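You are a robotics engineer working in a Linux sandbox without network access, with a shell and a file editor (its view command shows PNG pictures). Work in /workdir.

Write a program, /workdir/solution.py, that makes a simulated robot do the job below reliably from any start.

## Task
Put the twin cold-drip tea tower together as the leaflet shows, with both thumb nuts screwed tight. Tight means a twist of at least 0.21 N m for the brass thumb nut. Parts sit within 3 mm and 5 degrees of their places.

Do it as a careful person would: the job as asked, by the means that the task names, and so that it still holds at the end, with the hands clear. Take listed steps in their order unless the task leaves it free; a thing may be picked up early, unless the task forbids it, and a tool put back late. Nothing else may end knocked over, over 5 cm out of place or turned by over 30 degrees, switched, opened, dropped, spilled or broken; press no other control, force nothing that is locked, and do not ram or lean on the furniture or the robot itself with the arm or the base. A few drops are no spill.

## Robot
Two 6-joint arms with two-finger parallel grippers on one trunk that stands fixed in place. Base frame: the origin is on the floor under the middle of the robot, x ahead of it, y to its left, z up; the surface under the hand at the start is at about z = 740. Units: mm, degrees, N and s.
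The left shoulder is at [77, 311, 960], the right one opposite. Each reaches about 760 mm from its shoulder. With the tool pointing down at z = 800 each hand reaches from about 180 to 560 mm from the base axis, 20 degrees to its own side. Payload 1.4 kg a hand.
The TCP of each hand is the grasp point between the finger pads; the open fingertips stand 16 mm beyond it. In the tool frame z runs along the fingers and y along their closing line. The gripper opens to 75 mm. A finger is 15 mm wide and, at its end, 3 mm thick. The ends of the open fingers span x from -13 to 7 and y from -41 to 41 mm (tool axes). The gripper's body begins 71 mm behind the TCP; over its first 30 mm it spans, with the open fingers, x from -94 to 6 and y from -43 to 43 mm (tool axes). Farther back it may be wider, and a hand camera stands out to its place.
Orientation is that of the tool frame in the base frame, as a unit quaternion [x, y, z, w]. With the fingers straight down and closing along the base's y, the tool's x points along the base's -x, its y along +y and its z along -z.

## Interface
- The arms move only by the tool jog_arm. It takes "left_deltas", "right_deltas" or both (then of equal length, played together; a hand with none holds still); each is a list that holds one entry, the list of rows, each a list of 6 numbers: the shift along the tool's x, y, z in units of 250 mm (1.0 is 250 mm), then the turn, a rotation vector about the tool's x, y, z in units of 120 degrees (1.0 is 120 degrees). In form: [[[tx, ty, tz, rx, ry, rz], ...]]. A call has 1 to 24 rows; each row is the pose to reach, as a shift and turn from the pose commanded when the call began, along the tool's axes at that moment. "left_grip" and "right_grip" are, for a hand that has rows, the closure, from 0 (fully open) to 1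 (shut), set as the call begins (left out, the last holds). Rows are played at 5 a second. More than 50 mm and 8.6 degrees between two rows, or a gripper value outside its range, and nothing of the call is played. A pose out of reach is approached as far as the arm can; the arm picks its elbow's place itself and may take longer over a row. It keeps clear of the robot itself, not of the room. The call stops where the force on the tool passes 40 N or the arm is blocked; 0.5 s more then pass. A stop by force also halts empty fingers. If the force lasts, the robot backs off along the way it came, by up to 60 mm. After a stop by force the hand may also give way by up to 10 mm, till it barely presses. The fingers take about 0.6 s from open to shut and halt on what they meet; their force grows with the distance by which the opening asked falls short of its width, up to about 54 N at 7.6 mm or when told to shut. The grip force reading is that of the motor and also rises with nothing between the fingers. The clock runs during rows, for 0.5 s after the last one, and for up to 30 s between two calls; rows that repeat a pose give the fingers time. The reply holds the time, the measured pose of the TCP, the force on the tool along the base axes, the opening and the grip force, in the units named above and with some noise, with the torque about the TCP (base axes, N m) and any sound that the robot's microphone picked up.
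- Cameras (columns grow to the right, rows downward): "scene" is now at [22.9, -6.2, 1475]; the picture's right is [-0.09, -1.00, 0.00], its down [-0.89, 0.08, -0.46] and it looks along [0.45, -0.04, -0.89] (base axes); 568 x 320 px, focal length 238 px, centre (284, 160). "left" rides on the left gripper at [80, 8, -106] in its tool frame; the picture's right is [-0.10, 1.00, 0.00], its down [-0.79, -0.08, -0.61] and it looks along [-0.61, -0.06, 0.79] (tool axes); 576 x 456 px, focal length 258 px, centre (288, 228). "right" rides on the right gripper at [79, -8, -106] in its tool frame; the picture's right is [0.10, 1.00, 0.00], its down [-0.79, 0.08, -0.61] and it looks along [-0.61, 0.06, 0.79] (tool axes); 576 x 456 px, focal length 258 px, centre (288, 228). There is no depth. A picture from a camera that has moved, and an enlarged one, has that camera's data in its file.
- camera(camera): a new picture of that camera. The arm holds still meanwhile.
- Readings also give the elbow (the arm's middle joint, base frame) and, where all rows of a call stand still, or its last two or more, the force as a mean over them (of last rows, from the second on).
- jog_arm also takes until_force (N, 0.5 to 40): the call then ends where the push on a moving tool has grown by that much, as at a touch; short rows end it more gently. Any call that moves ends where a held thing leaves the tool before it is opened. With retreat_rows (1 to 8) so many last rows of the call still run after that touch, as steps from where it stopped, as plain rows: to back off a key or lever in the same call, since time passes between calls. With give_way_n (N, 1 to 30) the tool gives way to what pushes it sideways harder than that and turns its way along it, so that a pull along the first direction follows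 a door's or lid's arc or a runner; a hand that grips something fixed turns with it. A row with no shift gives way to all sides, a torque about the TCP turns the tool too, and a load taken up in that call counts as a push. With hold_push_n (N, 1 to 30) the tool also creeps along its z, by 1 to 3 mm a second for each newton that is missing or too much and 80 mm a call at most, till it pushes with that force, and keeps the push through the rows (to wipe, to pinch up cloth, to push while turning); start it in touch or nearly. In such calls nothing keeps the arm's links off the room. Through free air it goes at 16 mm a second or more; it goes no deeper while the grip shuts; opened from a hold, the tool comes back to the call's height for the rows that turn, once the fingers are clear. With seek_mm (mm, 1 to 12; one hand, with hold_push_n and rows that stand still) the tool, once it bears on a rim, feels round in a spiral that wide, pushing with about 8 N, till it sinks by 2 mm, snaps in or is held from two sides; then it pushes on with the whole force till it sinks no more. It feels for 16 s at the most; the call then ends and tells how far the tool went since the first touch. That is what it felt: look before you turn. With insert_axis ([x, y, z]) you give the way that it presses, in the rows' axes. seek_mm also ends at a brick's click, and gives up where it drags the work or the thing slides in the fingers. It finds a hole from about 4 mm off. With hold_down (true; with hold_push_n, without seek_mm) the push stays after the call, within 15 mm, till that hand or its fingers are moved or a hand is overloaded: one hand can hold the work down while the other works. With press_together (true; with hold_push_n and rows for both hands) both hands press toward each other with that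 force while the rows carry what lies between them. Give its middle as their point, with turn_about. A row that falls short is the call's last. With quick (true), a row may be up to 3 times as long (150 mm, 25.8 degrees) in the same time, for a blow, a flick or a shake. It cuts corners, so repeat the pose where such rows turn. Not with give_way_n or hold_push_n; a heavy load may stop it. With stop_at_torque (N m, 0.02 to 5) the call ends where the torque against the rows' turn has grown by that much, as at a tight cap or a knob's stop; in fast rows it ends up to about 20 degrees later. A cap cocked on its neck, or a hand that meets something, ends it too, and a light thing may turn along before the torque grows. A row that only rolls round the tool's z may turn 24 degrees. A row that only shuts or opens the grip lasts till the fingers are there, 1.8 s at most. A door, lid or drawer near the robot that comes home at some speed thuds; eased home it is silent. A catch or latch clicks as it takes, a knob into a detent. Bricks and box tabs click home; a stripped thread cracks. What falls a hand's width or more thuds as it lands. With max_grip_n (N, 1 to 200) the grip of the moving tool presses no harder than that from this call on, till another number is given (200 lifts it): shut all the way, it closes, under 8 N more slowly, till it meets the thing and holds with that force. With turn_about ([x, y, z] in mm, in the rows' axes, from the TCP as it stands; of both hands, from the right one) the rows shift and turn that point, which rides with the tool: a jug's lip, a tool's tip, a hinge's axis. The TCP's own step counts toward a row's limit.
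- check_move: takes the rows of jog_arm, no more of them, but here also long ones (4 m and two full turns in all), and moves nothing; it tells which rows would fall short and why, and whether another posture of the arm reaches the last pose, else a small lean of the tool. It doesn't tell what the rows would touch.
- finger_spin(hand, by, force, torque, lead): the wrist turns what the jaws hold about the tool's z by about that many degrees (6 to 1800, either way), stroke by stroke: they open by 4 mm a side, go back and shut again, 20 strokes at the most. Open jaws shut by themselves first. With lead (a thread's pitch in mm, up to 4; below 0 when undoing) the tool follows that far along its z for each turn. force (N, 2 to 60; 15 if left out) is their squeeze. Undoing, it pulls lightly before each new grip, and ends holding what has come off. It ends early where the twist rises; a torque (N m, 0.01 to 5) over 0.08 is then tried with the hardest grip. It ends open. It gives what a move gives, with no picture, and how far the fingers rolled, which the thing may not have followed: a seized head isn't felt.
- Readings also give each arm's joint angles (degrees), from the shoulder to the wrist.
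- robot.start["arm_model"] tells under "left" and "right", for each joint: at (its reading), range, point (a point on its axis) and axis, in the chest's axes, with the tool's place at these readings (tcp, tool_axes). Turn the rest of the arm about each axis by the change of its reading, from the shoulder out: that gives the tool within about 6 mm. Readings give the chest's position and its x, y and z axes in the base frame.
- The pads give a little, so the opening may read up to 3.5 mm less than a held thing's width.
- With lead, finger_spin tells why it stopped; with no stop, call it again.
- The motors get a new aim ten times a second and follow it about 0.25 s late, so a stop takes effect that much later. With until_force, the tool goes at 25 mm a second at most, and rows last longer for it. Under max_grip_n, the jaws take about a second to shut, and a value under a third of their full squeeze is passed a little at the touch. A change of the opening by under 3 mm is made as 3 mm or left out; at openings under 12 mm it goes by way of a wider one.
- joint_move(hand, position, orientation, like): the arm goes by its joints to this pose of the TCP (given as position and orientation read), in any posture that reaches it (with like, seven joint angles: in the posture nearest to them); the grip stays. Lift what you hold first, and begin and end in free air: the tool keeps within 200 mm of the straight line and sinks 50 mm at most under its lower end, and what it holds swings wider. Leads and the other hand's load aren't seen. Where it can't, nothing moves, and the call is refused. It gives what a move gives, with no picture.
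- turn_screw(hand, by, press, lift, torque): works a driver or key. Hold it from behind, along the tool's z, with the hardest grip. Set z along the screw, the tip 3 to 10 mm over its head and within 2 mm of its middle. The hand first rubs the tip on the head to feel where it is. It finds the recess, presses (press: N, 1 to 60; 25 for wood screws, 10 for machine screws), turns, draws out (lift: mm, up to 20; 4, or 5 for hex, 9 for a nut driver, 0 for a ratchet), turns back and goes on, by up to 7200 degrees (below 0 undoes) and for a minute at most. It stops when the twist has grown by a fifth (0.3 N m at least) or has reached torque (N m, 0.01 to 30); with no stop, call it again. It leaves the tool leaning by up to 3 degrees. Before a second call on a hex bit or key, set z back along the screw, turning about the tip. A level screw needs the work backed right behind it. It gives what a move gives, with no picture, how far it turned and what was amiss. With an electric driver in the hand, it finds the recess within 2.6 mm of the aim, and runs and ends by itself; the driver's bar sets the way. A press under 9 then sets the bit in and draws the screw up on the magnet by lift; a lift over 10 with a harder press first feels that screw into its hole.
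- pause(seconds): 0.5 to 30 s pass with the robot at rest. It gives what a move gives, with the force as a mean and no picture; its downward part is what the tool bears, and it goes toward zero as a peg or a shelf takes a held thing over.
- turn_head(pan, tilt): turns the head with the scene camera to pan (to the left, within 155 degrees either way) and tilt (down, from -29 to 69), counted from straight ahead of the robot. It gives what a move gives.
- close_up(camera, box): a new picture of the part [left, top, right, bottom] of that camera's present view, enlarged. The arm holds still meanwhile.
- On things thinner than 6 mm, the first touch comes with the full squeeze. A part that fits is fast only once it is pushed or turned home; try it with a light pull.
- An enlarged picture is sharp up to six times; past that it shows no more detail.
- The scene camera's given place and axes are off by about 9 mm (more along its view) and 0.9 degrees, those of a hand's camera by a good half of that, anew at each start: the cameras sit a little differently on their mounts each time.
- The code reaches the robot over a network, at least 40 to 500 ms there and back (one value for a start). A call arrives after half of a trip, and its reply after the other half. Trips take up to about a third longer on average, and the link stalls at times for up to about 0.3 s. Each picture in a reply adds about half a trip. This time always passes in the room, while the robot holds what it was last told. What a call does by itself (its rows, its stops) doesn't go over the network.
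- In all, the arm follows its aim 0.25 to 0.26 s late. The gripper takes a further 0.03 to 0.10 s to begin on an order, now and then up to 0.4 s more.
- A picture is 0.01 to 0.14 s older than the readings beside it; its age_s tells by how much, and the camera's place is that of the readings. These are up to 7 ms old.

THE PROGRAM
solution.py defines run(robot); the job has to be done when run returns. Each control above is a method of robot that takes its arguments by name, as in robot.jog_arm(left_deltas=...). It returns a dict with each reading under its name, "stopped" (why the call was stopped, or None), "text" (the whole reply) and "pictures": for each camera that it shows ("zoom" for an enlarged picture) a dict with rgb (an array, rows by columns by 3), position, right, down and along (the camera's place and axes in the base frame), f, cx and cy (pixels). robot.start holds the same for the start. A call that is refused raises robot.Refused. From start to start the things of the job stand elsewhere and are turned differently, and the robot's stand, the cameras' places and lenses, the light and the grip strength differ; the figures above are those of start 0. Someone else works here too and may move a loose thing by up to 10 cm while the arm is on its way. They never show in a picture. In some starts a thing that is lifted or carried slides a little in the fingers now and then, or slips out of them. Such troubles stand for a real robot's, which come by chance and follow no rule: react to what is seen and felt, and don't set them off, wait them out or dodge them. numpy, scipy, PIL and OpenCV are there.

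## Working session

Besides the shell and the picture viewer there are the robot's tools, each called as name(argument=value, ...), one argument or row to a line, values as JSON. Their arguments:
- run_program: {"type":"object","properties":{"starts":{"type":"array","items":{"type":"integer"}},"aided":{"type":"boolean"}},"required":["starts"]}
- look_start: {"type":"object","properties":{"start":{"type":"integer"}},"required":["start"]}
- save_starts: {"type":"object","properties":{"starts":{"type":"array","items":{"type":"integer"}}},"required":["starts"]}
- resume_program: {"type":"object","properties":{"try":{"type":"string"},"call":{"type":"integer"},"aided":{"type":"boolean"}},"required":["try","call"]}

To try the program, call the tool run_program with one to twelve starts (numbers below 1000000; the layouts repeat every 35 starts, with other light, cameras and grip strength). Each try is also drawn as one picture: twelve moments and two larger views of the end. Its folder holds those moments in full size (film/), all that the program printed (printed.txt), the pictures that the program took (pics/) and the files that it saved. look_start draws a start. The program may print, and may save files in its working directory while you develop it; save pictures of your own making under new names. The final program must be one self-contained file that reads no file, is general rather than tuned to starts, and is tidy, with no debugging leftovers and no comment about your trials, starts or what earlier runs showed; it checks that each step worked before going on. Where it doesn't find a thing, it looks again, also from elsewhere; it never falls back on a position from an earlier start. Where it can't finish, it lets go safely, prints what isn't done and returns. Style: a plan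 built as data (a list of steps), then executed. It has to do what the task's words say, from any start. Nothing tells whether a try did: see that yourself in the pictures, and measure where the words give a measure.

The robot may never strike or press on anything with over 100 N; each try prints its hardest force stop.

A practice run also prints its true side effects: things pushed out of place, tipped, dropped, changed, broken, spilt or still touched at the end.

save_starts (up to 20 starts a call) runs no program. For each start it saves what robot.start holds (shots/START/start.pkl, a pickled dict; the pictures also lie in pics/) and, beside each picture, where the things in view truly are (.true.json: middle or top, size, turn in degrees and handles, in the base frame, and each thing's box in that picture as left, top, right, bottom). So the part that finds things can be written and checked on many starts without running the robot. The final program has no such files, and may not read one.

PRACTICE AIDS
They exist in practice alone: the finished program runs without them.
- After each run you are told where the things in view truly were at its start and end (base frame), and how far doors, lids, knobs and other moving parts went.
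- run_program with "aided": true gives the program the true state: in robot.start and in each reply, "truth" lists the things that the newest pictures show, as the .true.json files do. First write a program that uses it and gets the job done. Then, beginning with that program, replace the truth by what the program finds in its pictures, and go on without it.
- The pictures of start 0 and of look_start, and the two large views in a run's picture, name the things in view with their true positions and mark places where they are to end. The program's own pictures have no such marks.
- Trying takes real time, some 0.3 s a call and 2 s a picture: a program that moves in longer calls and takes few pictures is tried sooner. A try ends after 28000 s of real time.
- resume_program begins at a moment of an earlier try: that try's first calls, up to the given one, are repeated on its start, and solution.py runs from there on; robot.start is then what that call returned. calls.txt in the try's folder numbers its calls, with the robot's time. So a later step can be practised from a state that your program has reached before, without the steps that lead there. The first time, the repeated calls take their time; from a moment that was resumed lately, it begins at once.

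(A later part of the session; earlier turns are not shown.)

```bash
cd /workdir; cat src/20_shapes.py
```

```text
# ---------------------------------------------------------------------------- shapes

FACES = 14


def padded(planes):
    return np.vstack([planes, np.repeat(planes[-1:], FACES - len(planes), 0)])


class Shape:
    """Visible edges (circles, sides of cones, straight lines) and convex solids of a rigid thing."""

    def __init__(self):
        self.rings, self.walls, self.lines = np.zeros((0, 4)), np.zeros((0, 6)), np.zeros((0, 2, 3))
        self.planes, self.corners, self.see_through = np.zeros((0, FACES, 4)), [], 0.6

    def ring(self, radius, z, at=(0, 0)):
        self.rings = np.vstack([self.rings, [*at, z, radius]])
        return self

    def line(self, a, b):
        self.lines = np.vstack([self.lines, [[a, b]]])
        return self

    def solid(self, planes, corners):
        self.planes = np.vstack([self.planes, [padded(planes)]])
        self.corners.append(np.array(corners, float))
        return self

    def lathe(self, outline, rings=(), at=(0, 0)):
        """A turned body; outline and rings are (radius, height) pairs."""
        around = np.arange(12) * np.pi / 6
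        c, s = np.cos(around), np.sin(around)
        for (r0, z0), (r1, z1) in zip(outline, outline[1:]):
            if z1 > z0:
                self.walls = np.vstack([self.walls, [*at, z0, r0, z1, r1]])
                slope = (r1 - r0) / (z1 - z0)
                sides = np.c_[c, s, -slope + 0 * c, slope * z0 - 0.98 * r0 - c * at[0] - s * at[1]]
                corners = [np.c_[at[0] + r * c, at[1] + r * s, z + 0 * c] for r, z in ((r0, z0), (r1, z1))]
                self.solid(np.vstack([sides / np.hypot(1, slope), [[0, 0, -1, z0], [0, 0, 1, -z1]]]), np.vstack(corners))
        for radius, z in rings:
            self.ring(radius, z, at)
        return self

    def lined(self, radius, low, high, wall):
        """Adds the inner face of a transparent wall."""
        self.walls, self.see_through = np.vstack([self.walls, [0, 0, low, radius - wall, high, radius - wall]]), wall + 0.6
        return self.ring(radius - wall, high)

    def join(self, shape, T):
        """Adds another shape that stands upright at a pose."""
        x, y, z = apply(T, shape.centre()) - shape.centre()
        for ring in shape.rings:
            self.rings = np.vstack([self.rings, [*apply(T, ring[:3]), ring[3]]])
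        for wall in shape.walls:
            self.walls = np.vstack([self.walls, wall + (x, y, z, 0, z, 0)])
        self.lines = np.vstack([self.lines, apply(T, shape.lines)])
        self.planes = np.vstack([self.planes, grown(shape.planes_at(T), self.see_through - shape.see_through)])
        self.corners += [apply(T, corners) for corners in shape.corners]
        return self

    def hull(self, corners):
        return self.solid(np.unique(ConvexHull(corners).equations.round(4), axis=0), corners)

    def box(self, xs, ys, zs, edges=True):
        corners = np.array(list(itertools.product(xs, ys, zs)), float)
        for a, b in itertools.combinations(corners, 2):
            if edges and (a != b).sum() == 1:
                self.line(a, b)
        return self.hull(corners)

    @functools.cache
    def centre(self):
        corners = np.vstack(self.corners)
        return (corners.min(0) + corners.max(0)) / 2

    @functools.cache
    def core(self):
        """Points well inside the bulkiest solid."""
        corners = max(self.corners, key=lambda c: ConvexHull(c).volume)
        shares = np.random.default_rng(0).dirichlet(np.full(len(corners), 2 / len(corners)), 30)
        return 0.9 * shares @ corners + 0.1 * corners.mean(0)

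    @functools.cache
    def skin(self, step):
        """Points about a step apart on the surface."""
        points = list(self.corners)
        for corners in self.corners:
            for triangle in corners[ConvexHull(corners).simplices]:
                n = int(2 * np.linalg.norm(np.ptp(triangle, axis=0)) / step) + 1
                i, j = np.tril_indices(n + 1)
                points.append(np.c_[n - i, j, i - j] @ triangle / n)
        points = np.vstack(points)
        return points[distinct(points, 0.8 * step, len(points))]

    def planes_at(self, T):
        return self.planes @ inverse(T)

    def contour(self, eye, step):
        """Points about a step apart on the edges as seen from eye, their tangents and edge numbers."""
        points, tangents = [], []
        segments = list(self.lines)
        for x, y, z0, r0, z1, r1 in self.walls:
            radius_at_eye = r0 + (r1 - r0) * (eye[2] - z0) / (z1 - z0)
            cosine = radius_at_eye / max(np.hypot(eye[0] - x, eye[1] - y), 1e-6)
            if abs(cosine) < 0.97:
                for a in np.arctan2(eye[1] - y, eye[0] - x) + np.arccos(cosine) * np.array([-1, 1]):
                    segments.append(np.array([[x + r * np.cos(a), y + r * np.sin(a), z] for r, z in ((r0, z0), (r1, z1))]))
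        for a, b in segments:
            count = int(min(np.linalg.norm(b - a) / step, 40))
            points.append(a + (b - a) * ((np.arange(count) + 1) / (count + 1))[:, None])
            tangents.append(np.tile(unit(b - a), (count, 1)))
        for x, y, z, radius in self.rings:
            a = np.linspace(0, 2 * np.pi, int(np.clip(2 * np.pi * radius / step, 8, 48)), endpoint=False)
            points.append(np.c_[x + radius * np.cos(a), y + radius * np.sin(a), z + 0 * a])
            tangents.append(np.c_[-np.sin(a), np.cos(a), 0 * a])
        edges = np.repeat(np.arange(len(points)), [len(p) for p in points])
        return np.vstack(points), np.vstack(tangents), edges


def hidden(points, eye, planes):
    """Which points lie behind one of the convex solids, seen from eye."""
    if not len(planes) or not len(points):
        return np.zeros(len(points), bool)
    if len(points) > 2000:
        return np.concatenate([hidden(chunk, eye, planes) for chunk in np.array_split(points, len(points) // 1000)])
    at_eye = (planes[..., :3] @ eye + planes[..., 3]).astype(np.float32)
    at_point = (planes[..., :3] @ points.T + planes[..., 3:]).astype(np.float32)
    near = ~((at_eye > 0) & (at_point.min(2) > 0)).any(1)
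    at_eye, at_point = at_eye[near][..., None], at_point[near]
    rise = at_eye - at_point
    crossing = -at_point / np.where(np.abs(rise) < 1e-6, 1e-6, rise)
    enters = np.where(rise <= -1e-6, crossing, 0).max(1)
    leaves = np.where(rise > -1e-6, crossing, 1).min(1)
    return (np.maximum(enters, 0) < np.minimum(leaves, 1)).any(0)


def grown(planes, margin):
    return planes - np.array([0, 0, 0, margin])


ROD_X, SEAT_X, SLAB, ROD_TOP = 112.0, 45.0, 22.0, 264.0
SIDES = (-1, 1)


def base_shape():
    shape = Shape().box((-135, 135), (-55, 55), (0, SLAB))
    for side in SIDES:
        shape.lathe([(3.95, SLAB), (3.95, 160), (3.95, 240), (3.7, 262), (3.1, ROD_TOP)], [(3.0, ROD_TOP)], (side * ROD_X, 0))
        shape.ring(26.7, SLAB, (side * SEAT_X, 0))
    return shape


def shelf_shape():
    shape = Shape().box((-130, 130), (-28, 28), (0, 12))
    for side, z in itertools.product(SIDES, (0, 12)):
        shape.ring(4.8, z, (side * ROD_X, 0)).ring(12, z, (side * SEAT_X, 0))
    return shape


def vessel_shape(radius, height, wall):
    outline = [(7.8, 0), (10.9, 5), (10.9, 20), (radius - 1.8, 20), (radius, 22), (radius, height)]
    return Shape().lathe(outline, [(7.8, 0), (radius - 1.8, 20), (radius, height)]).lined(radius, 26, height, wall)


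def leaflet_shape():
    corners = [(-212, 2, 3), (212, 2, 3), (212, 155, 265), (-212, 155, 265)]
    shape = Shape().hull(np.array(corners + [(-212, 175, 0), (212, 175, 0)], float))
    for k in range(4):
        shape.line(corners[k - 1], corners[k])
    return shape


SHAPES = {
    "base": base_shape(),
    "shelf": shelf_shape(),
    "spacer": Shape().lathe([(11.92, 0), (11.92, 100)], [(11.92, 0), (11.92, 100), (5.9, 0), (5.9, 100)]),
    "flask": Shape().lathe([(25.2, 0), (29, 9), (29, 50), (20, 70), (21, 79)], [(25.2, 0), (21, 79), (17.9, 79)]),
    "chamber": vessel_shape(23, 72, 3),
    "tank": vessel_shape(28, 92, 2),
    "filter": Shape().lathe([(18.5, 1.4), (18.5, 5), (2, 5), (2, 52), (6.45, 52), (6.45, 66.5), (5, 68)],
                            [(18.5, 1.4), (18.5, 5), (6.45, 52), (5, 68)]),
    "lid": Shape().lathe([(24.5, 0), (24.5, 6.5), (28.5, 6.5), (28.5, 19)], [(28.5, 6.5), (28.5, 19), (5.4, 19)]),
    "nut": Shape().lathe([(14.7, 0), (14.7, 16)], [(14.7, 0), (14.7, 16), (4.1, 0), (4.1, 16)]),
    "needle": Shape().lathe([(2, 0), (2, 77), (8.8, 77), (8.8, 93), (7.3, 95)], [(8.8, 77), (7.3, 95)]),
    "caddy": Shape().box((-125, 125), (-25, 85), (0, 8)).box((-125, 125), (35, 85), (8, 80)),
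    "rack": Shape().box((-148, 148), (-35, 35), (0, 28)),
    "leaflet": leaflet_shape(),
}
# The things that are not round, and the headings in degrees at which they are looked for.
BULKY = {"base": (0, 180), "shelf": (0, 180), "rack": (0, 180), "caddy": (-180, 0), "leaflet": (-130, -50)}


class Thing:
    """Something at a pose. Once it belongs to the tower, its seat is its proper pose on the base."""

    def __init__(self, shape, T, kind=None):
        self.shape, self.T, self.kind, self.seat = shape, T, kind, None

    def planes(self):
        return self.shape.planes_at(self.T)

    def corners(self):
        return apply(self.T, np.vstack(self.shape.corners))

    def centre(self):
        return apply(self.T, self.shape.centre())


def standing(T):
    return T[2, 2] > np.cos(12 * DEG)


def planes_of(things):
    return np.vstack([np.zeros((0, FACES, 4))] + [thing.planes() for thing in things])
```

```bash
cd /workdir; cat src/60_survey.py; cat dev/t_plan.py dev/par.sh dev/off.py
```

```text
# ---------------------------------------------------------------------------- finding things

FIELD = (110, 900), (-760, 680)
MAP_STEP = 1.2

# Logarithms of red and of blue over green, against the table's, and how far each may stray.
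TINTS = {
    "base": (0.18, 0.19, 0.08, 0.10), "shelf": (0.38, 0.00, 0.16, 0.22), "spacer": (0.34, -0.85, 0.16, 0.45),
    "flask": (0.045, 0.06, 0.10, 0.11), "chamber": (0.85, -1.10, 0.35, 0.80), "filter": (0.17, 0.17, 0.08, 0.10),
    "tank": (-0.37, 0.47, 0.28, 0.22), "lid": (0.50, -0.13, 0.22, 0.28), "needle": (1.30, -0.25, 0.55, 0.50),
    "nut": (0.55, -1.30, 0.22, 0.75), "caddy": (0.45, -0.70, 0.20, 0.50), "rack": (0.42, -0.45, 0.14, 0.30),
    "leaflet": (0.19, 0.13, 0.08, 0.10),
}
STOCK = {"leaflet": 1, "caddy": 1, "rack": 1, "shelf": 2, "tank": 2, "chamber": 2, "lid": 2, "filter": 2, "flask": 2,
         "spacer": 4, "nut": 2, "needle": 2}
TOPPLES = {"tank": (48, 70, 90, 180), "chamber": (54, 72, 90, 180), "flask": (90, 180), "filter": (100,),
           "needle": (85,), "nut": (90,), "spacer": (90,)}
TIPPY, GLASS = {"tank", "chamber"}, {"tank", "chamber", "flask"}
CLEAR = 1.18          # the least merit, from outline and colour, with which a thing counts as found
CADDY_PLACES = ([("spacer", x, 0, 8) for x in (-90, -30, 30, 90)] + [("nut", x, 60, 80) for x in (-90, -30)]
                + [("needle", x, 60, 3) for x in (30, 90)])


def overhead(rig, xs=FIELD[0], ys=FIELD[1], zoom=3.0):
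    """The head's view of a part of the table, put together from close-ups and turned to look straight down."""
    eye, size = rig.eye(None), np.array(rig.head_lens["rgb"].shape[1::-1])
    down = pose([[0, -1, 0], [-1, 0, 0], [0, 0, -1]], eye[:3, 3])
    f = (eye[2, 3] - TABLE) / MAP_STEP
    corners = np.array(list(itertools.product(xs, ys, [TABLE])))
    local = apply(inverse(down), corners)[:, :2] / MAP_STEP
    centre, extent = -local.min(0), np.ptp(local, axis=0).astype(int)
    rays = (inverse(eye) @ down)[:3, :3] @ np.array([[1, 0, 0.5 - centre[0]], [0, 1, 0.5 - centre[1]], [0, 0, f]])
    pixels = np.clip(rig.pixels(None, corners), 0, size)
    low, high, span = pixels.min(0), pixels.max(0), np.round(size / zoom)
    starts = [np.clip(np.linspace(a, b - s, int(np.ceil((b - a - 2) / (s - 2)))) if b - a > s else [(a + b - s) / 2], 0, n - s)
              for a, b, s, n in zip(low, high, span, size)]
    rgb = np.zeros((extent[1], extent[0], 3), np.uint8)
    for corner in itertools.product(*starts):
        tile = rig.snap(None, np.r_[np.floor(corner), np.floor(corner) + span])
        lens = np.array([[tile["f"], 0, tile["cx"] - 0.5], [0, tile["f"], tile["cy"] - 0.5], [0, 0, 1]])
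        cv2.warpPerspective(np.ascontiguousarray(tile["rgb"]), lens @ rays, tuple(extent), rgb,
                            cv2.INTER_LINEAR | cv2.WARP_INVERSE_MAP, cv2.BORDER_TRANSPARENT)
    return rig.view(None, rgb, f, centre, camera_pose(rig.head_lens), inverse(eye) @ down)


def table_tint(tints):
    """The tint that prevails among those of points on the table."""
    return np.median(tints[np.abs(tints - np.median(tints, 0)).max(1) < 0.3], 0)


class TableMap:
    """What an overhead view tells of the table: its extent, where it is bare, and what has changed since the first such view."""

    def __init__(self, rig, view):
        self.view, self.camera, self.first = view, rig.eye(None) @ view.turn, rig.map.first if rig.map else view.rgb
        tints = cv2.blur(view.tints(), (5, 5))
        bare = np.abs(tints - table_tint(tints[::9, ::9].reshape(-1, 2))).max(2) < 0.13
        self.distances = MAP_STEP * cv2.distanceTransform(bare.astype(np.uint8), cv2.DIST_L2, 3)
        corner = self.camera[:2, 3] + MAP_STEP * view.centre[::-1]
        xs, ys = (corner[k] - MAP_STEP * np.flatnonzero((self.distances > 8).mean(1 - k) > 0.12) for k in (0, 1))
        self.extent = np.array([(FIELD[0][0], xs.max()), (ys.min(), ys.max())])
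        now, then = (np.log(cv2.blur(np.float32(rgb), (3, 3)) + 15) for rgb in (view.rgb, self.first))
        self.changed = cv2.blur(np.abs(now - then).max(2), (5, 5)) > 0.06

    def at(self, image, points):
        return self.view.pick(image, self.view.project(apply(inverse(self.camera), points)))

    def bare_around(self, points):
        """How far it is from beneath each point to the nearest spot that is not bare table."""
        return self.at(self.distances, points * (1, 1, 0) + TABLE * UP)

    def unseen(self, points, things):
        return ~self.view.visible(self.camera, apply(inverse(self.camera), points), planes_of(things))

    def may_be_new(self, points, unseen):
        """Whether something may have come to be at each set of points."""
        return unseen | (self.at(self.changed, points).mean(-1) > 0.6)


def resting_poses(kind, toppled):
    """The ways in which a thing may rest on the table with its middle over the origin."""
    shape = SHAPES[kind]
    if kind in BULKY:
        turns = spin(2, np.arange(*BULKY[kind], 3) * DEG)
    elif toppled:
        turns = [spin(2, a * DEG) @ spin(1, tilt * DEG) for tilt in TOPPLES[kind] for a in range(0, 360, 12 if tilt < 180 else 360)]
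    else:
        turns = [np.eye(4)]
    lift = 9 if kind == "shelf" else 0
    return [moved(T, np.r_[-apply(T, shape.centre())[:2], TABLE + lift - apply(T, np.vstack(shape.corners))[:, 2].min()]) for T in turns]


def with_ledges(rig, spots):
    """The spots on the table, and above them those on the flat tops of known things."""
    layers = [spots]
    for thing in [thing for thing in rig.things if thing.kind in BULKY and thing.kind != "leaflet"]:
        for planes, corners in zip(thing.planes(), thing.shape.corners):
            top = apply(thing.T, corners)[:, 2].max()
            if np.ptp(corners[:, 1]) > 30:
                layers.append(spots[((spots + (top - 4) * UP) @ planes[:, :3].T + planes[:, 3]).max(1) < 0] + (top - TABLE) * UP)
    return np.vstack(layers)


class Scan:
    """The search for one kind of thing in a region of the table that a view shows."""

    def __init__(self, rig, view, kind, region):
        self.rig, self.view, self.kind, self.shape = rig, view, kind, SHAPES[kind]
        self.camera, self.others = rig.eye(view.hand) @ view.turn, planes_of(rig.things)
        self.back, self.step = inverse(self.camera), 8 if kind in BULKY else 3.5
        self.spots = np.stack(np.meshgrid(*(np.arange(*span, self.step) for span in region), 0), -1).reshape(-1, 3)
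        ground = apply(self.back, self.spots[::max(1, len(self.spots) // 1500)] + TABLE * UP)
        self.ground = ground[view.visible(self.camera, ground, self.others)]
        self.swatches = np.vstack([self.shape.core()[:16], np.outer([5, 8, 10, 12, 14] * (kind in TIPPY), UP)])

    def likeness(self):
        """How much each pixel's tint is the kind's. From a hand's camera, sheen may wash it out toward white."""
        tints, (own, white, leeways) = self.view.tints(), np.float32([TINTS[self.kind][:2], TINTS["leaflet"][:2], TINTS[self.kind][2:]])
        tints -= table_tint(self.view.pick(tints, self.view.project(self.ground)))
        alike = [(1 - 0.3 * sheen) / (1 + (((tints - own - sheen * (white - own)) / leeways) ** 2).sum(2) ** 2)
                 for sheen in ((0, 0.35, 0.65) if self.view.hand else (0,))]
        return np.where(self.view.covered, 0.5, np.max(alike, 0))

    def pixels(self, T, points, spots):
        return self.view.project(apply(self.back @ T, points).astype(np.float32) + np.float32(spots @ self.camera[:3, :3])[:, None])

    def colours(self, T, spots):
        return self.view.pick(self.likeness, self.pixels(T, self.swatches, spots)).mean(1)

    def scores(self, T, spots, colours):
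        """How much the picture looks like the thing at a pose shifted to each of the spots."""
        points, normals, _, scale = self.view.outline(self.camera, self.shape, moved(T, spots[colours.argmax()]), self.others[:0], 1.75 * self.step)
        if len(points) < 10:
            return 0 * colours
        blur = min((0, 1.2, 2.5, 5), key=lambda b: abs(b - 0.4 * self.step * scale))
        return self.view.match(self.pixels(T, points, spots), normals, blur) * (0.4 + 0.6 * colours)

    def candidates(self):
        """The poses that look most like the thing, with their scores, best first."""
        if len(self.ground) < 20:
            return []
        mishap, view, groups, found = self.kind in self.rig.lost, self.view, [], []
        poses = resting_poses(self.kind, False) + (resting_poses(self.kind, True) if self.kind in (self.rig.lost | TIPPY) & set(TOPPLES) else [])
        spots = with_ledges(self.rig, self.spots) if mishap else self.spots
        near = apply(poses[0], self.shape.core()).mean(0) + 3 * self.step * np.array([(0, 0, 0), (1, 0, 0), (-1, 0, 0), (0, 1, 0), (0, -1, 0)])
        pixels = self.pixels(np.eye(4), near, spots)
        spots = spots[view.inside(pixels[:, 0], -15) & (view.pick(self.likeness, pixels).max(1) > 0.5)]
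        spots = spots[np.any([view.visible(self.camera, apply(self.back, spots + point), self.others) for point in near[1:]], 0)]
        cells = np.floor(spots / (0.042 * self.step * np.median(np.linalg.norm(self.ground, axis=1)))) @ (1, 1000, 0.001)
        for members in (np.float32(spots[cells == cell]) for cell in np.unique(cells)):
            unseen = mishap and self.rig.map.unseen(members + (TABLE + 12) * UP, self.rig.things)
            for T in poses:
                colours = self.colours(T, members)
                if self.kind not in TIPPY and (members[0, 2] > 0 or not standing(T)):
                    colours *= self.rig.map.may_be_new(apply(T, self.swatches[:8]) + members[:, None], unseen & bool(view.hand))
                if colours.max() > 0.3:
                    good = colours > 0.55 * colours.max()
                    groups.append((T, members[good], colours[good]))
        for T, members, colours in sorted(groups, key=lambda group: -group[2].max())[:600]:
            scores = self.scores(T, members, colours)
            for _ in range(2):
                at = members[scores.argmax()]
                found.append((scores.max(), moved(T, at)))
                scores[np.linalg.norm(members - at, axis=1) < 30] = 0
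        return sorted(found, key=lambda entry: -entry[0])

    def merit(self, thing, sighting):
        """How sure it is that a fitted thing is there. What is hidden, unsteady or was refuted before counts against it."""
        here = np.zeros((1, 3))
        score = self.scores(thing.T, here, self.colours(thing.T, here))[0]
        poise = 0 if standing(thing.T) else -0.05 if thing.T[2, 2] < np.cos(40 * DEG) else -0.3
        refutations = sum(k == self.kind and np.linalg.norm(centre - thing.centre()) < 25 for k, centre in self.rig.refuted)
        sharpness = 2 * (sighting.quality - 0.66) if self.view.hand and self.kind not in GLASS else 0
        TRACE(thing, [sighting.quality, score, sighting.count])
        return sighting.quality + min(score, 0.95) + sharpness + poise - 0.2 * refutations - 0.012 * max(0, 40 - sighting.count)


def overlaps(thing, others):
    inner = np.c_[apply(thing.T, thing.shape.core()), np.ones(len(thing.shape.core()))]
    return any(((other.planes() @ inner.T).max(1).min(0) < -1).mean() > 0.1
               or other.kind == thing.kind and np.linalg.norm(other.centre() - thing.centre()) < 25 for other in others)


def find(rig, view, kind, count, region=FIELD, calibrated=True):
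    """Adds up to count things of a kind that the view clearly shows and that are not known yet. Doubtful ones become leads."""
    scan, fitted, tried, added = Scan(rig, view, kind, region), [], [], []
    for score, T in scan.candidates():
        thing = Thing(SHAPES[kind], T, kind)
        if len(tried) >= 5 * count + 3 or score < 0.25:
            break
        if sum(np.linalg.norm(thing.centre() - centre) < 30 for centre in tried) < (2 if standing(T) else 6) and not overlaps(thing, rig.things):
            tried.append(thing.centre())
            fit = Fit(rig, {thing: 5}, calibrated)
            sighting = fit.spot(view, thing, least=0.5)
            fit.commit()
            if sighting.used:
                fitted.append((scan.merit(thing, sighting), thing))
    for merit, thing in sorted(fitted, key=lambda entry: -entry[0]):
        if len(added) < count and not overlaps(thing, rig.things):
            NOTE("found" if merit > CLEAR else "lead", kind, thing.centre(), float(np.degrees(np.arccos(np.clip(thing.T[2, 2], -1, 1)))), thing.__dict__.get("note"), float(merit))
            if merit > CLEAR:
                added.append(thing)
                rig.things.append(thing)
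            elif not view.hand and all(k != kind or np.linalg.norm(place - thing.centre()) > 25 for k, place in rig.leads):
                rig.leads.append((kind, thing.centre()))
    return added


def locate(rig, views, thing, reaches, against_tower=False, either_way=False):
    """Fits a thing to the views within each of the reaches, if need be end for end too. Gives the best fit and its sightings, or no fit."""
    outcomes, believed = [], thing.T
    turned = believed @ moved(spin(1, np.pi), 2 * thing.shape.core().mean(0) * UP)
    for (rank, reach), thing.T in itertools.product(enumerate(reaches), [believed] + [turned] * either_way):
        if rank < 2 or not outcomes:
            fit = Fit(rig, {thing: reach})
            for view in views * against_tower:
                fit.spot_tower(view, {thing}, least=0.4)
            sightings = [fit.spot(view, thing, least=0.42) for view in views]
            NOTE("   locate", thing.kind, reach, [s.quality for s in sightings], [s.count for s in sightings])
            if any(s.used for s in sightings):
                quality = np.average([s.quality for s in sightings], weights=[min(s.count, 100) for s in sightings])
                outcomes.append((quality - 0.04 * (rank + (thing.T is turned)), fit, sightings))
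    thing.T = believed
    return max(outcomes, key=lambda outcome: outcome[0], default=(0, None, []))[1:]
# dry run of the planner on surveyed rigs
from off import *
def pitch(T): return np.degrees(np.arctan2(np.hypot(*T[:2,2]),-T[2,2]))*np.sign(-T[2,0])
from tr import truth
def world(s):
    st=pickle.load(open(f'/workdir/shots/{s}/start.pkl','rb'))
    class R: start=st
    rig=Rig(R);out=[]
    for t in truth(s):
        k=t['name'].split()[-1]
        if k=='needle': continue
        if t['tilt']==0 or k=='shelf': out.append(Thing(SHAPES[k],shift(*t['centre'][:2],t['centre'][2]-t['size'][2]/2)@spin(2,t['yaw']*DEG),k))
        if t['tilt']: print(s,'TILTED',t['name'],t['centre'],t['tilt'])
    sp=[t for t in out if t.kind=='spacer'];C=pose(sp[0].T[:3,:3],np.mean([t.T[:3,3] for t in sp],0)-8*UP)
    out+=[Thing(SHAPES['caddy'],C,'caddy')]+[Thing(SHAPES[k],C@shift(*p),k) for k,*p in CADDY_PLACES if k!='spacer']
    rig.things=out;rig.base=b=[t for t in out if t.kind=='base'][0];b.seat=np.eye(4);b.T=b.T@spin(2,np.pi*(b.T[0,0]>0))
    old=[Thing(t.shape,t.T) for t in out]
    class M: bare_around=lambda p:clearance((p*(1,1,0)+(TABLE+15)*UP).reshape(-1,1,3),np.zeros(1),old,60).reshape(p.shape[:-1])
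    rig.map=M
    return rig
for run in sys.argv[1:]:
    if run.isdigit(): rig=world(int(run));run='     start'+run
    else: rig=rig_of(sorted(glob.glob(run+'/ck_*'))[0])
    o=[];t0=time.time()
    for h in rig.hands: h.q=h.aim=PARKED
    def tk(rig,p,g): o.append('EARLY %s %s:%s/%.0f->%s'%(p.kind,p.centre()[:2].astype(int),g.hand.name[0],g.ease,g.target[:2,3].astype(int)));p.T=g.target
    sol.take=tk;sol.raise_hand=sol.put_down=lambda *a:0;sol.NOTE=lambda *a:a[0]=='scope' and a[3]<300 and o.append('(%s %d)'%(a[1][:2],a[3]));bring_forward(rig,None)
    for st in PLAN[2:]:
        seat=shift(st.x,0,st.z);T=rig.base.T@seat
        if st.action is screw_tight:
            n=built(rig,'nut',st);n.seat=seat;n.T=T
            try: h,tools,w=plan_stroke(rig,n,NUT_OPENING);o.append('S:%s%d/%d'%(h.name[0],pitch(tools[0]),STROKE_STEP*(len(tools)-1)))
            except Trouble: o.append('S:XXXX')
            continue
        c=[t for t in rig.loose() if t.kind==st.kind];w=st.kind[:2]
        if not c: p=Thing(SHAPES[st.kind],T,st.kind);rig.things.append(p);p.seat=seat;o.append(w+':none');continue
        p=c[0]
        try:
            for _ in range(4):
                op=plan_transfer(rig,c,T,rise_of(st))
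                if not op:
                    if st.kind!='shelf': raise Trouble
                    talk();p=c[0];h,_,_,pull=plan_drag(rig,p);p.T=moved(p.T,pull-11*unit(pull));w+=':DRAG';continue
                *_,p,g=op;c=[p]
                w+=':%s%d%s/%.0f'%(g.hand.name[0],round(pitch(g.place)),'@%d'%round(abs(g.place[0,3]),-1) if st.kind=='shelf' else '',g.ease);p.T=g.target;w+='~'*(not standing(g.source))
                if g.target is T: break
        except Trouble: w+=':XXXX'
        o.append(w);p.T=T;p.seat=seat
    print(run[5:],int(run.split('start')[1])%35,rig.base.T[:2,3].astype(int),round(heading(rig.base.T)/DEG),' '.join(o),'%.0fs'%(time.time()-t0),flush=True)
# par.sh script args... : runs the script on the args in two processes
export OPENBLAS_NUM_THREADS=1; s=$1; shift; printf '%s\n' "$@" | xargs -P2 -n1 python3 $s 2>&1
# offline rig from a checkpoint, and views from stored pickles
import os,sys,pickle,time,glob;sys.path[:0]=['/workdir/dev','/workdir']
import sol
from sol import *
np.set_printoptions(precision=1,suppress=True,linewidth=170)
def rig_of(path):
    st=pickle.load(open(path,'rb'))
    class R: start=st['start']
    rig=Rig(R)
    for k in 'head_lens head_error lost refuted leads caddy_load'.split():
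        if k in st: setattr(rig,k,st[k])
    maps=sorted(glob.glob(os.path.dirname(path)+'/v/*_map.pkl'));maps=[m for m in maps if int(os.path.basename(m)[:4])<=st['n']]
    for m in maps[:1]+maps[1:][-1:]: rig.map=TableMap(rig,views_of(rig,m)[0])
    for d in st['things']:
        t=Thing(SHAPES[d['kind']],d['T'],d['kind']);t.__dict__.update(d);rig.things.append(t)
    rig.base=rig.things[st['base']]
    for h,d in zip(rig.hands,st['hands']): h.__dict__.update(d);h.held=None if d['held'] is None else rig.things[d['held']]
    return rig
def views_of(rig,path):
    out=[]
    for d in pickle.load(open(path,'rb')):
        v=View(np.ascontiguousarray(cv2.imdecode(d['jpg'],1)[:,:,::-1]),d['f'],d['centre']+.5,d['blockers'])
        v.hand=next((h for h in rig.hands if h.name==d['hand']),None);v.given,v.turn,v.stances=d['given'],d['turn'],dict(zip(rig.hands,d['stances']));v.things=d['things']
        for h in rig.hands: h.q,h.drift=np.array(v.stances[h][0]),v.stances[h][1]
        out.append(v)
    return out
def fmt(a):
    if isinstance(a,(list,tuple,np.ndarray)) and len(a) and not isinstance(a[0],str): return str(np.round(np.array(a,float),2).tolist()).replace(', ',' ').replace('.0 ',' ').replace('.0]',']')
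    return '%.2f'%a if isinstance(a,float) else str(a)
def talk(): sol.NOTE=lambda *a:print('  ',*map(fmt,a))
```

```bash
cd /workdir; awk '/^STEP 6/{p=1} p' runs/030_start168/out.txt | grep -v locate | cut -c1-190 | head -90
```

```text
STEP 6 fit part: shelf at 0 mm along, 122 mm up
  #218 grasp right 3.58 8.37 [352.1 341.25 751.56] [14 56 6] 56.00 [-125.97 0 17.36] [485.99 35.4 862]
  #224 confirm sh:0.92/268 | sh:0.94/206
  #224 confirmed [-0.98 0.28 1.05 -0.13 0.17 -0.04]
  #227 at grasp [-0.77 -0.16 -0.34 -0.14 0.05 0.14]
  #228 shut [-1.57 2.16 1.18 -0.08 0.23 0.16] 55.40
  #230 tower 2 0.87 128 [-0.16 1 0 0 0 0.11]
  #234 sight sh:0.94/272 TW:0.88/120 | sh:0.62/195 TW:0.88/198
  #234 doubt [0.54 0.27 0.32] grip change [0.01 -1.04 -0.76 -1.45 -1.66 -0.96]
  #242 sight sh:0.95/271 TW:0.86/113 | sh:0.75/193 TW:0.90/191
  #242 doubt [0.57 0.29 0.34] grip change [-0.4 -0.08 0.94 0.31 0.03 0.34]
  #242 hover 4.50 4.47 [-2.31 2.8 146.02 0.05 0.23 -0.55]
  #250 sight sh:0.95/274 TW:0.90/112 | sh:0.76/193 TW:0.90/190
  #250 doubt [0.56 0.29 0.33] grip change [-0.04 -0.25 -0.5 0.14 -0.05 -0]
  #250 hover 1.99 4.55 [0.63 1.34 146.4 -0.02 -0.08 -0.28]
  #256 sight sh:0.95/272 TW:0.87/112 | sh:0.81/193 TW:0.90/190
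  #256 doubt [0.54 0.27 0.32] grip change [-0.07 0.08 0.76 0.25 0.14 0.09]
  #256 hover 1.84 4.02 [-0.94 0.98 145.48 -0.15 -0.28 -0.31]
  #257 lower 135.00 139.50 height 144.71 [-4.5 0.53 143.35 0.58 0.69 0.25] [1.5 0 3.3]
  #258 lower 135.00 139.50 height 144.34 [-4.87 0.15 143.19 0.38 0.59 0.35] [-0.8 -0.6 0.7]
  #259 lower 135.00 139.50 height 144.50 [-4.43 -0 143.28 0.6 0.62 0.41] [-0.5 0.7 1.5]
  #261 sight sh:0.95/271 TW:0.82/162 | sh:0.84/193 TW:0.90/186
  #261 doubt [0.54 0.26 0.34] grip change [-0.28 -0.22 0.25 0.17 -0.11 0.16]
  #261 entered? [4.74 144.08] 142.00
  #264 sight sh:0.94/272 TW:0.85/115 | sh:0.80/193 TW:0.88/194
  #264 doubt [0.56 0.28 0.33] grip change [0.1 0.11 -0.38 -0.31 0.04 -0.16]
  #272 sight sh:0.94/272 TW:0.87/116 | sh:0.80/193 TW:0.89/188
  #272 doubt [0.56 0.29 0.33] grip change [0.13 -0.07 -0.27 0.17 -0.04 0.02]
  #272 hover 0.80 6.39 [-0.36 -0.35 148.1 -0.03 0.15 -0.19]
  #273 lower 135.00 139.50 height 145.11 [-4.54 0.64 143.68 0.71 0.73 0.09] [-0.5 -0.3 1.3]
  #274 lower 135.00 139.50 height 144.99 [-3.06 2.53 143.72 0.66 0.65 0.09] [0.2 -0.1 0.1]
  #275 lower 135.00 139.50 height 144.90 [-2.78 2.44 143.64 0.84 0.64 -0.1] [-1.2 -0.1 0.1]
  #277 sight sh:0.95/272 TW:0.71/151 | sh:0.86/196 TW:0.90/173
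  #277 doubt [0.51 0.25 0.31] grip change [-0.37 -0.01 0.55 0.09 0.18 0.11]
  #277 entered? [4.89 144.67] 142.00
  #280 sight sh:0.95/271 TW:0.88/122 | sh:0.86/194 TW:0.88/191
  #280 doubt [0.55 0.28 0.33] grip change [0.16 0.86 0.41 -0.16 -0.05 -0.05]
  #288 sight sh:0.95/276 TW:0.91/112 | sh:0.88/195 TW:0.88/191
  #288 doubt [0.52 0.26 0.31] grip change [-0.2 -0.6 -0.31 0.26 0.03 0.07]
  #288 hover 2.38 3.59 [0.15 1.75 145.4 -0.07 0.1 -0.32]
  #296 sight sh:0.96/276 TW:0.81/118 | sh:0.85/194 TW:0.89/190
  #296 doubt [0.52 0.25 0.31] grip change [0.01 -0.07 -0.18 0.07 -0.23 -0.05]
  #296 hover 2.84 1.85 [0.1 1.9 143.71 -0.17 -0.07 -0.48]
  #302 sight sh:0.95/273 TW:0.86/125 | sh:0.80/193 TW:0.89/177
  #302 doubt [0.56 0.28 0.33] grip change [0.56 -0.17 -0.17 -0.14 0.14 0.06]
  #302 hover 1.20 6.65 [0.53 1.04 148.29 -0.15 -0.19 0.02]
  #303 lower 135.00 139.50 height 144.72 [-3.78 3.54 143.32 0.75 0.72 -0.03] [4.5 -0.8 4.7]
  #304 lower 135.00 139.50 height 144.19 [-3.15 4.49 143 0.73 0.61 -0.27] [0.2 0.1 0.2]
  #305 lower 135.00 139.50 height 144.17 [-5.24 0.43 142.97 0.8 0.62 0.1] [-2.2 0.4 -1.8]
  #307 sight sh:0.95/270 TW:0.85/152 | sh:0.86/193 TW:0.89/188
  #307 doubt [0.52 0.26 0.32] grip change [-0.31 -0.24 0.03 -0.03 0.07 -0.01]
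  #307 entered? [5.47 145.05] 142.00
  #310 sight sh:0.94/271 TW:0.90/115 | sh:0.81/193 TW:0.88/187
  #310 doubt [0.56 0.28 0.33] grip change [-0 0.15 -0.09 0.03 -0.19 -0.03]
  #316 sight sh:0.95/271 TW:0.85/117 | sh:0.80/193 TW:0.88/188
  #316 doubt [0.56 0.29 0.33] grip change [-0.06 0.22 -0.02 -0.19 -0 -0.14]
  #316 hover 2.33 5.42 [-1.31 -1.66 147.38 -0.32 0.02 0.14]
  #324 sight sh:0.95/273 TW:0.82/119 | sh:0.82/193 TW:0.89/189
  #324 doubt [0.55 0.28 0.33] grip change [-0.16 -0.45 0.39 0.21 -0.02 0.16]
  #324 hover 1.86 4.20 [-0.78 1.39 145.92 -0.17 -0.14 -0.15]
  #330 sight sh:0.95/274 TW:0.88/121 | sh:0.78/193 TW:0.88/177
  #330 doubt [0.57 0.29 0.34] grip change [0.44 0.16 -0.54 -0.24 0 -0.16]
  #330 hover 0.94 6.83 [0.42 -0.17 148.49 0.2 0.18 0.34]
  #331 lower 135.00 139.50 height 145.70 [-2.37 1.38 143.93 0.74 0.91 0.4] [1 -1 1.2]
  #332 lower 135.00 139.50 height 145.55 [-2.79 2.08 144.02 0.39 0.78 0.21] [0.6 -0.5 0.3]
  #333 lower 135.00 139.50 height 144.54 [-4.08 -0.13 143.47 0.53 0.55 0.46] [-0.5 -0.6 -0.9]
  #335 sight sh:0.95/273 TW:0.79/158 | sh:0.90/194 TW:0.91/187
  #335 doubt [0.52 0.27 0.36] grip change [0.02 -0.2 0.5 0.49 -0.05 0.22]
  #335 entered? [5.57 143.82] 142.00
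  #338 sight sh:0.95/271 TW:0.90/121 | sh:0.86/196 TW:0.88/188
  #338 doubt [0.55 0.28 0.33] grip change [-0.93 0.56 0.14 -0.19 0.08 -0.13]
  #346 sight sh:0.96/274 TW:0.90/160 | sh:0.86/196 TW:0.89/185
  #346 doubt [0.53 0.26 0.31] grip change [-0.11 0.4 0.08 -0.18 0.09 -0.07]
  #346 hover 3.88 6.66 [1.8 3.02 148.41 -0.04 0.13 -0.21]
  #350 sight sh:0.95/275 TW:0.77/147 | sh:0.85/194 TW:0.89/189
  #350 doubt [0.54 0.27 0.32] grip change [0.61 -0.54 -0.2 0.15 -0.09 0.06]
  #350 hover 1.60 4.72 [-0.01 1.37 146.49 0.04 0.12 -0.12]
  #358 sight sh:0.95/273 TW:0.88/116 | sh:0.82/193 TW:0.89/178
  #358 doubt [0.55 0.28 0.32] grip change [-0.15 0.1 -0.25 -0.16 -0.05 -0.04]
  #358 hover 0.61 5.11 [0.43 0.38 147.08 0.01 -0.02 -0.03]
  #359 lower 135.00 139.50 height 146.01 [-3.42 2.48 144.21 0.96 0.92 0.19] [1.4 -0.5 3.5]
  #360 lower 135.00 139.50 height 144.95 [-2.87 2.45 143.73 0.67 0.63 0.07] [-0.5 -0.1 -0.7]
  #361 lower 135.00 139.50 height 144.51 [-2.51 1.98 143.44 0.61 0.54 0.1] [-1.1 -0.2 -0.4]
  #363 sight sh:0.95/271 TW:0.88/152 | sh:0.83/194 TW:0.87/178
  #363 doubt [0.53 0.27 0.32] grip change [-0.18 -0.14 -0.01 0.07 0.02 0.04]
  #363 entered? [3.52 145.75] 142.00
fit part: shelf at 0 mm along, 122 mm up: the shelf does not enter
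  #374 put down [-1.98 0.99 2.67 0.39 0.8 0.18]
  #388 tower 2 0.83 501 [0.76 -0.34 0 0 0 0]
  #388 grasp right -3.30 5.61 [270.99 26.98 740] [14 56 6] 56.00 [125.97 -0 17.36] [487.6 35.94 862]
```

```bash
cd /workdir; awk '/^STEP 4/{p=1} p' runs/030_start173/out.txt | cut -c1-190 | head -80; grep flask runs/030_start173/truth.txt | head -20
```

```text
STEP 4 fit part: flask at -45 mm along, 17 mm up
  #136 grasp left 29.48 12.00 [465.89 -191.49 740.04] [40 58 3] 40.00 [-1.36 1.36 42.3] [399.87 -6.42 757]
  #140    locate flask 3 [0.76 0.93] [206 14]
  #140    locate flask 12 [0.76 0.92] [206 14]
  #140 confirm fl:0.76/206 | fl:0.93/14
  #140 confirmed [2.37 -0.73 -0.34 -0.05 -0.24 -0]
  #144 at grasp [-1.13 -2.16 0.85 -0.01 0 0.14]
  #145 shut [-0.74 -1.95 0.72 0.15 0.23 0.3] 55.40
  #147 tower 2 0.87 191 [0.16 -0.64 0 0 0 0.23]
  #150    locate flask 2 [0.78 0] [182 6]
  #150    locate flask 7 [0.78 0] [182 6]
  #150 sight fl:0.77/182 TW:0.75/171 | fl:0.00/6 TW:0.85/133
  #150 doubt [0.42 0.4] grip change [0.86 0.22 -0.86 0.21 -1.24 -0.17]
  #157    locate flask 2 [0.81 0] [186 6]
  #157    locate flask 7 [0.81 0] [186 6]
  #157 sight fl:0.81/186 TW:0.77/142 | fl:0.00/6 TW:0.85/142
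  #157 doubt [0.54 0.53] grip change [0.16 0.18 -0.09 -0.15 -0.3 0.12]
  #157 hover 0.39 3.48 [0.3 -0.25 8.48 0.09 0.28 -0.12]
  #158 lower 0 2.50 height 1.10 [-1.09 1.18 1.1 0.48 0.28 0.25] [-1 0 1.5]
  #160    locate flask 2 [0.83 0] [164 0]
  #160    locate flask 7 [0.82 0] [164 0]
  #160 sight fl:0.83/164 TW:0.80/138 | fl:0.00/0 TW:0.87/144
  #160 doubt [0.52 0.5] grip change [0.94 -0.06 -0.47 0.06 0.43 -0.05]
  #160 entered? [1.17 1.26] 5.00
  #160 home? 1.17 1.26
  #165    locate flask 3 [0.84 0] [200 0]
  #165    locate flask 10 [0.84 0] [200 0]
  #165 seated TW:0.84/148 fl:0.84/200 | TW:0.85/145 fl:0.00/0
  #165 seated 0.80 0.37 [0.37 0.71 0.37 0 0.29 0]
CK done 4 [#165 t360 real639 cpu87 214MB]
STEP 5 fit part: flask at 45 mm along, 17 mm up
  #165 grasp right 27.17 12.00 [370.83 -333.77 740.05] [75 42 6] 0.00 [-0 -0 81] [310.67 -17.67 757]
  #170    locate flask 3 [0.88 0.88] [162 97]
  #170    locate flask 12 [0.88 0.88] [162 97]
  #170 confirm fl:0.88/162 | fl:0.88/97
  #170 confirmed [0.91 -0.72 0.48 -0.74 -0.47 0]
  #175 at grasp [0.3 -1.61 -0.86 -0.13 0.04 0.19]
  #176 shut [-0.12 -0.91 0.02 -0.29 -0.15 0.18] 47.60
fit part: flask at 45 mm along, 17 mm up: the fingers missed the flask
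  #185 tower 2 0.86 496 [0.61 -0.14 0 0 0 0.02]
  #185 found flask [372.01 -335.32 779.5] 0.07 [0.87 0.9 59] 1.57
  #185 grasp right 29.84 12.00 [372.03 -335.37 740] [75 42 6] 0.00 [-0 0 81] [310.67 -17.67 757]
  #188    locate flask 3 [0.86 0.87] [162 116]
  #188    locate flask 12 [0.83 0.87] [162 116]
  #188 confirm fl:0.86/162 | fl:0.87/116
  #188 confirmed [0.75 -0.22 0.39 -0.33 -0.37 -0]
  #191 at grasp [1.91 0.12 0.1 -0.11 0.24 -0.2]
  #192 shut [1.43 0.18 0.58 -0.26 0.19 -0.2] 48.40
fit part: flask at 45 mm along, 17 mm up: the fingers missed the flask
  #201 tower 2 0.86 496 [0.57 -0.18 0 0 0 0.01]
  #201 found flask [371.1 -336.35 779.53] 0.23 [0.88 0.86 59] 1.34
  #201 grasp right 31.64 12.00 [371.23 -336.26 740.03] [75 42 6] 20.00 [0.53 -1.98 80.64] [310.67 -17.67 757]
  #204    locate flask 3 [0.83 0.82] [96 117]
  #204    locate flask 12 [0.74 0.83] [96 117]
  #204 confirm fl:0.83/96 | fl:0.82/117
  #204 confirmed [0.31 0.38 0.2 -0.03 -0.08 0]
  #208 at grasp [-0.53 -0.58 0.18 0.05 -0.42 -0.3]
  #209 shut [-0.23 0.23 0.51 -0.13 -0.03 -0.01] 48.80
fit part: flask at 45 mm along, 17 mm up: the fingers missed the flask
  #218 tower 2 0.86 496 [0.62 -0.15 0 0 0 0.01]
  #218 lead flask [369.96 -336.16 779.53] 0.13 [0.87 0.88 59] 1.15
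  #218 searching {'flask': 1} [371.35 -335.95 794.73]
  #221 lead flask [371.28 -336.12 779.74] 0.43 [0.78 0.9 100] 1.08
  #221 lead flask [371.22 -336.37 779.72] 0.46 [0.78 0.86 100] 1.04
  #221 lead flask [391.03 -146.62 768.77] 92.53 [0.55 0.57 33] 0.99
  #221 searching {'flask': 1} [310.67 -17.67 811.5]
  #224 guessed flask [304.51 -19.76 794.63] 0.62 72
  #228    locate flask 3 [0.33 0.24] [86 145]
  #228    locate flask 10 [0.65 0.19] [56 142]
  #228 seated TW:0.92/444 fl:0.65/56 | TW:0.92/310 fl:0.19/142
  #228 seated 5.61 -4.14 [4.28 -3.62 -4.14 2.45 16.15 -0.48]
  #230    locate flask 3 [0.7 0.18 0.19] [54 142 142]
  #230    locate flask 10 [0.67 0.19 0.16] [56 142 142]
  #230 seated TW:0.92/450 fl:0.70/54 | TW:0.90/326 fl:0.18/142 | TW:0.88/407 fl:0.19/142
  #230 seated 5.44 -4.10 [4.25 -3.39 -4.1 2.11 16.13 -0.43]
  #232    locate flask 3 [0.7 0.16 0.19 0.18] [54 141 142 171]
  #232    locate flask 10 [0.7 0.19 0.19 0.16] [54 144 142 174]
  #232 seated TW:0.92/447 fl:0.70/54 | TW:0.90/326 fl:0.16/141 | TW:0.88/407 fl:0.19/142 | TW:0.93/314 fl:0.18/171
  #232 seated 5.44 -4.08 [4.25 -3.4 -4.08 2.1 16.15 -0.43]
  #232 grasp left 19.26 8.47 [305.77 -14.8 752.92] [75 42 6] 60.00 [3.67 3.67 78] [310.41 -17.64 757]
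#0 glass flask [376.0, -335.0, 779.0] -79.0 0
#0 glass flask [471.0, -193.0, 779.0] 88.0 0
#145 glass flask [471.0, -194.0, 780.0] 87.0 0
#146 glass flask [466.0, -187.0, 800.0] 87.0 3
#148 glass flask [400.0, -7.0, 817.0] 109.0 1
#151 glass flask [401.0, -5.0, 802.0] 110.0 3
#152 glass flask [405.0, -6.0, 805.0] 110.0 2
#153 glass flask [404.0, -7.0, 804.0] 110.0 2
#154 glass flask [406.0, -7.0, 805.0] 110.0 2
#155 glass flask [405.0, -8.0, 804.0] 110.0 2
#158 glass flask [406.0, -9.0, 797.0] 110.0 1
#162 glass flask [405.0, -9.0, 796.0] 110.0 0
#176 glass flask [377.0, -336.0, 779.0] -79.0 0
#192 glass flask [376.0, -337.0, 780.0] -79.0 0
#193 glass flask [376.0, -337.0, 779.0] -79.0 0
#209 glass flask [375.0, -337.0, 780.0] -79.0 0
#210 glass flask [375.0, -337.0, 779.0] -79.0 0
```

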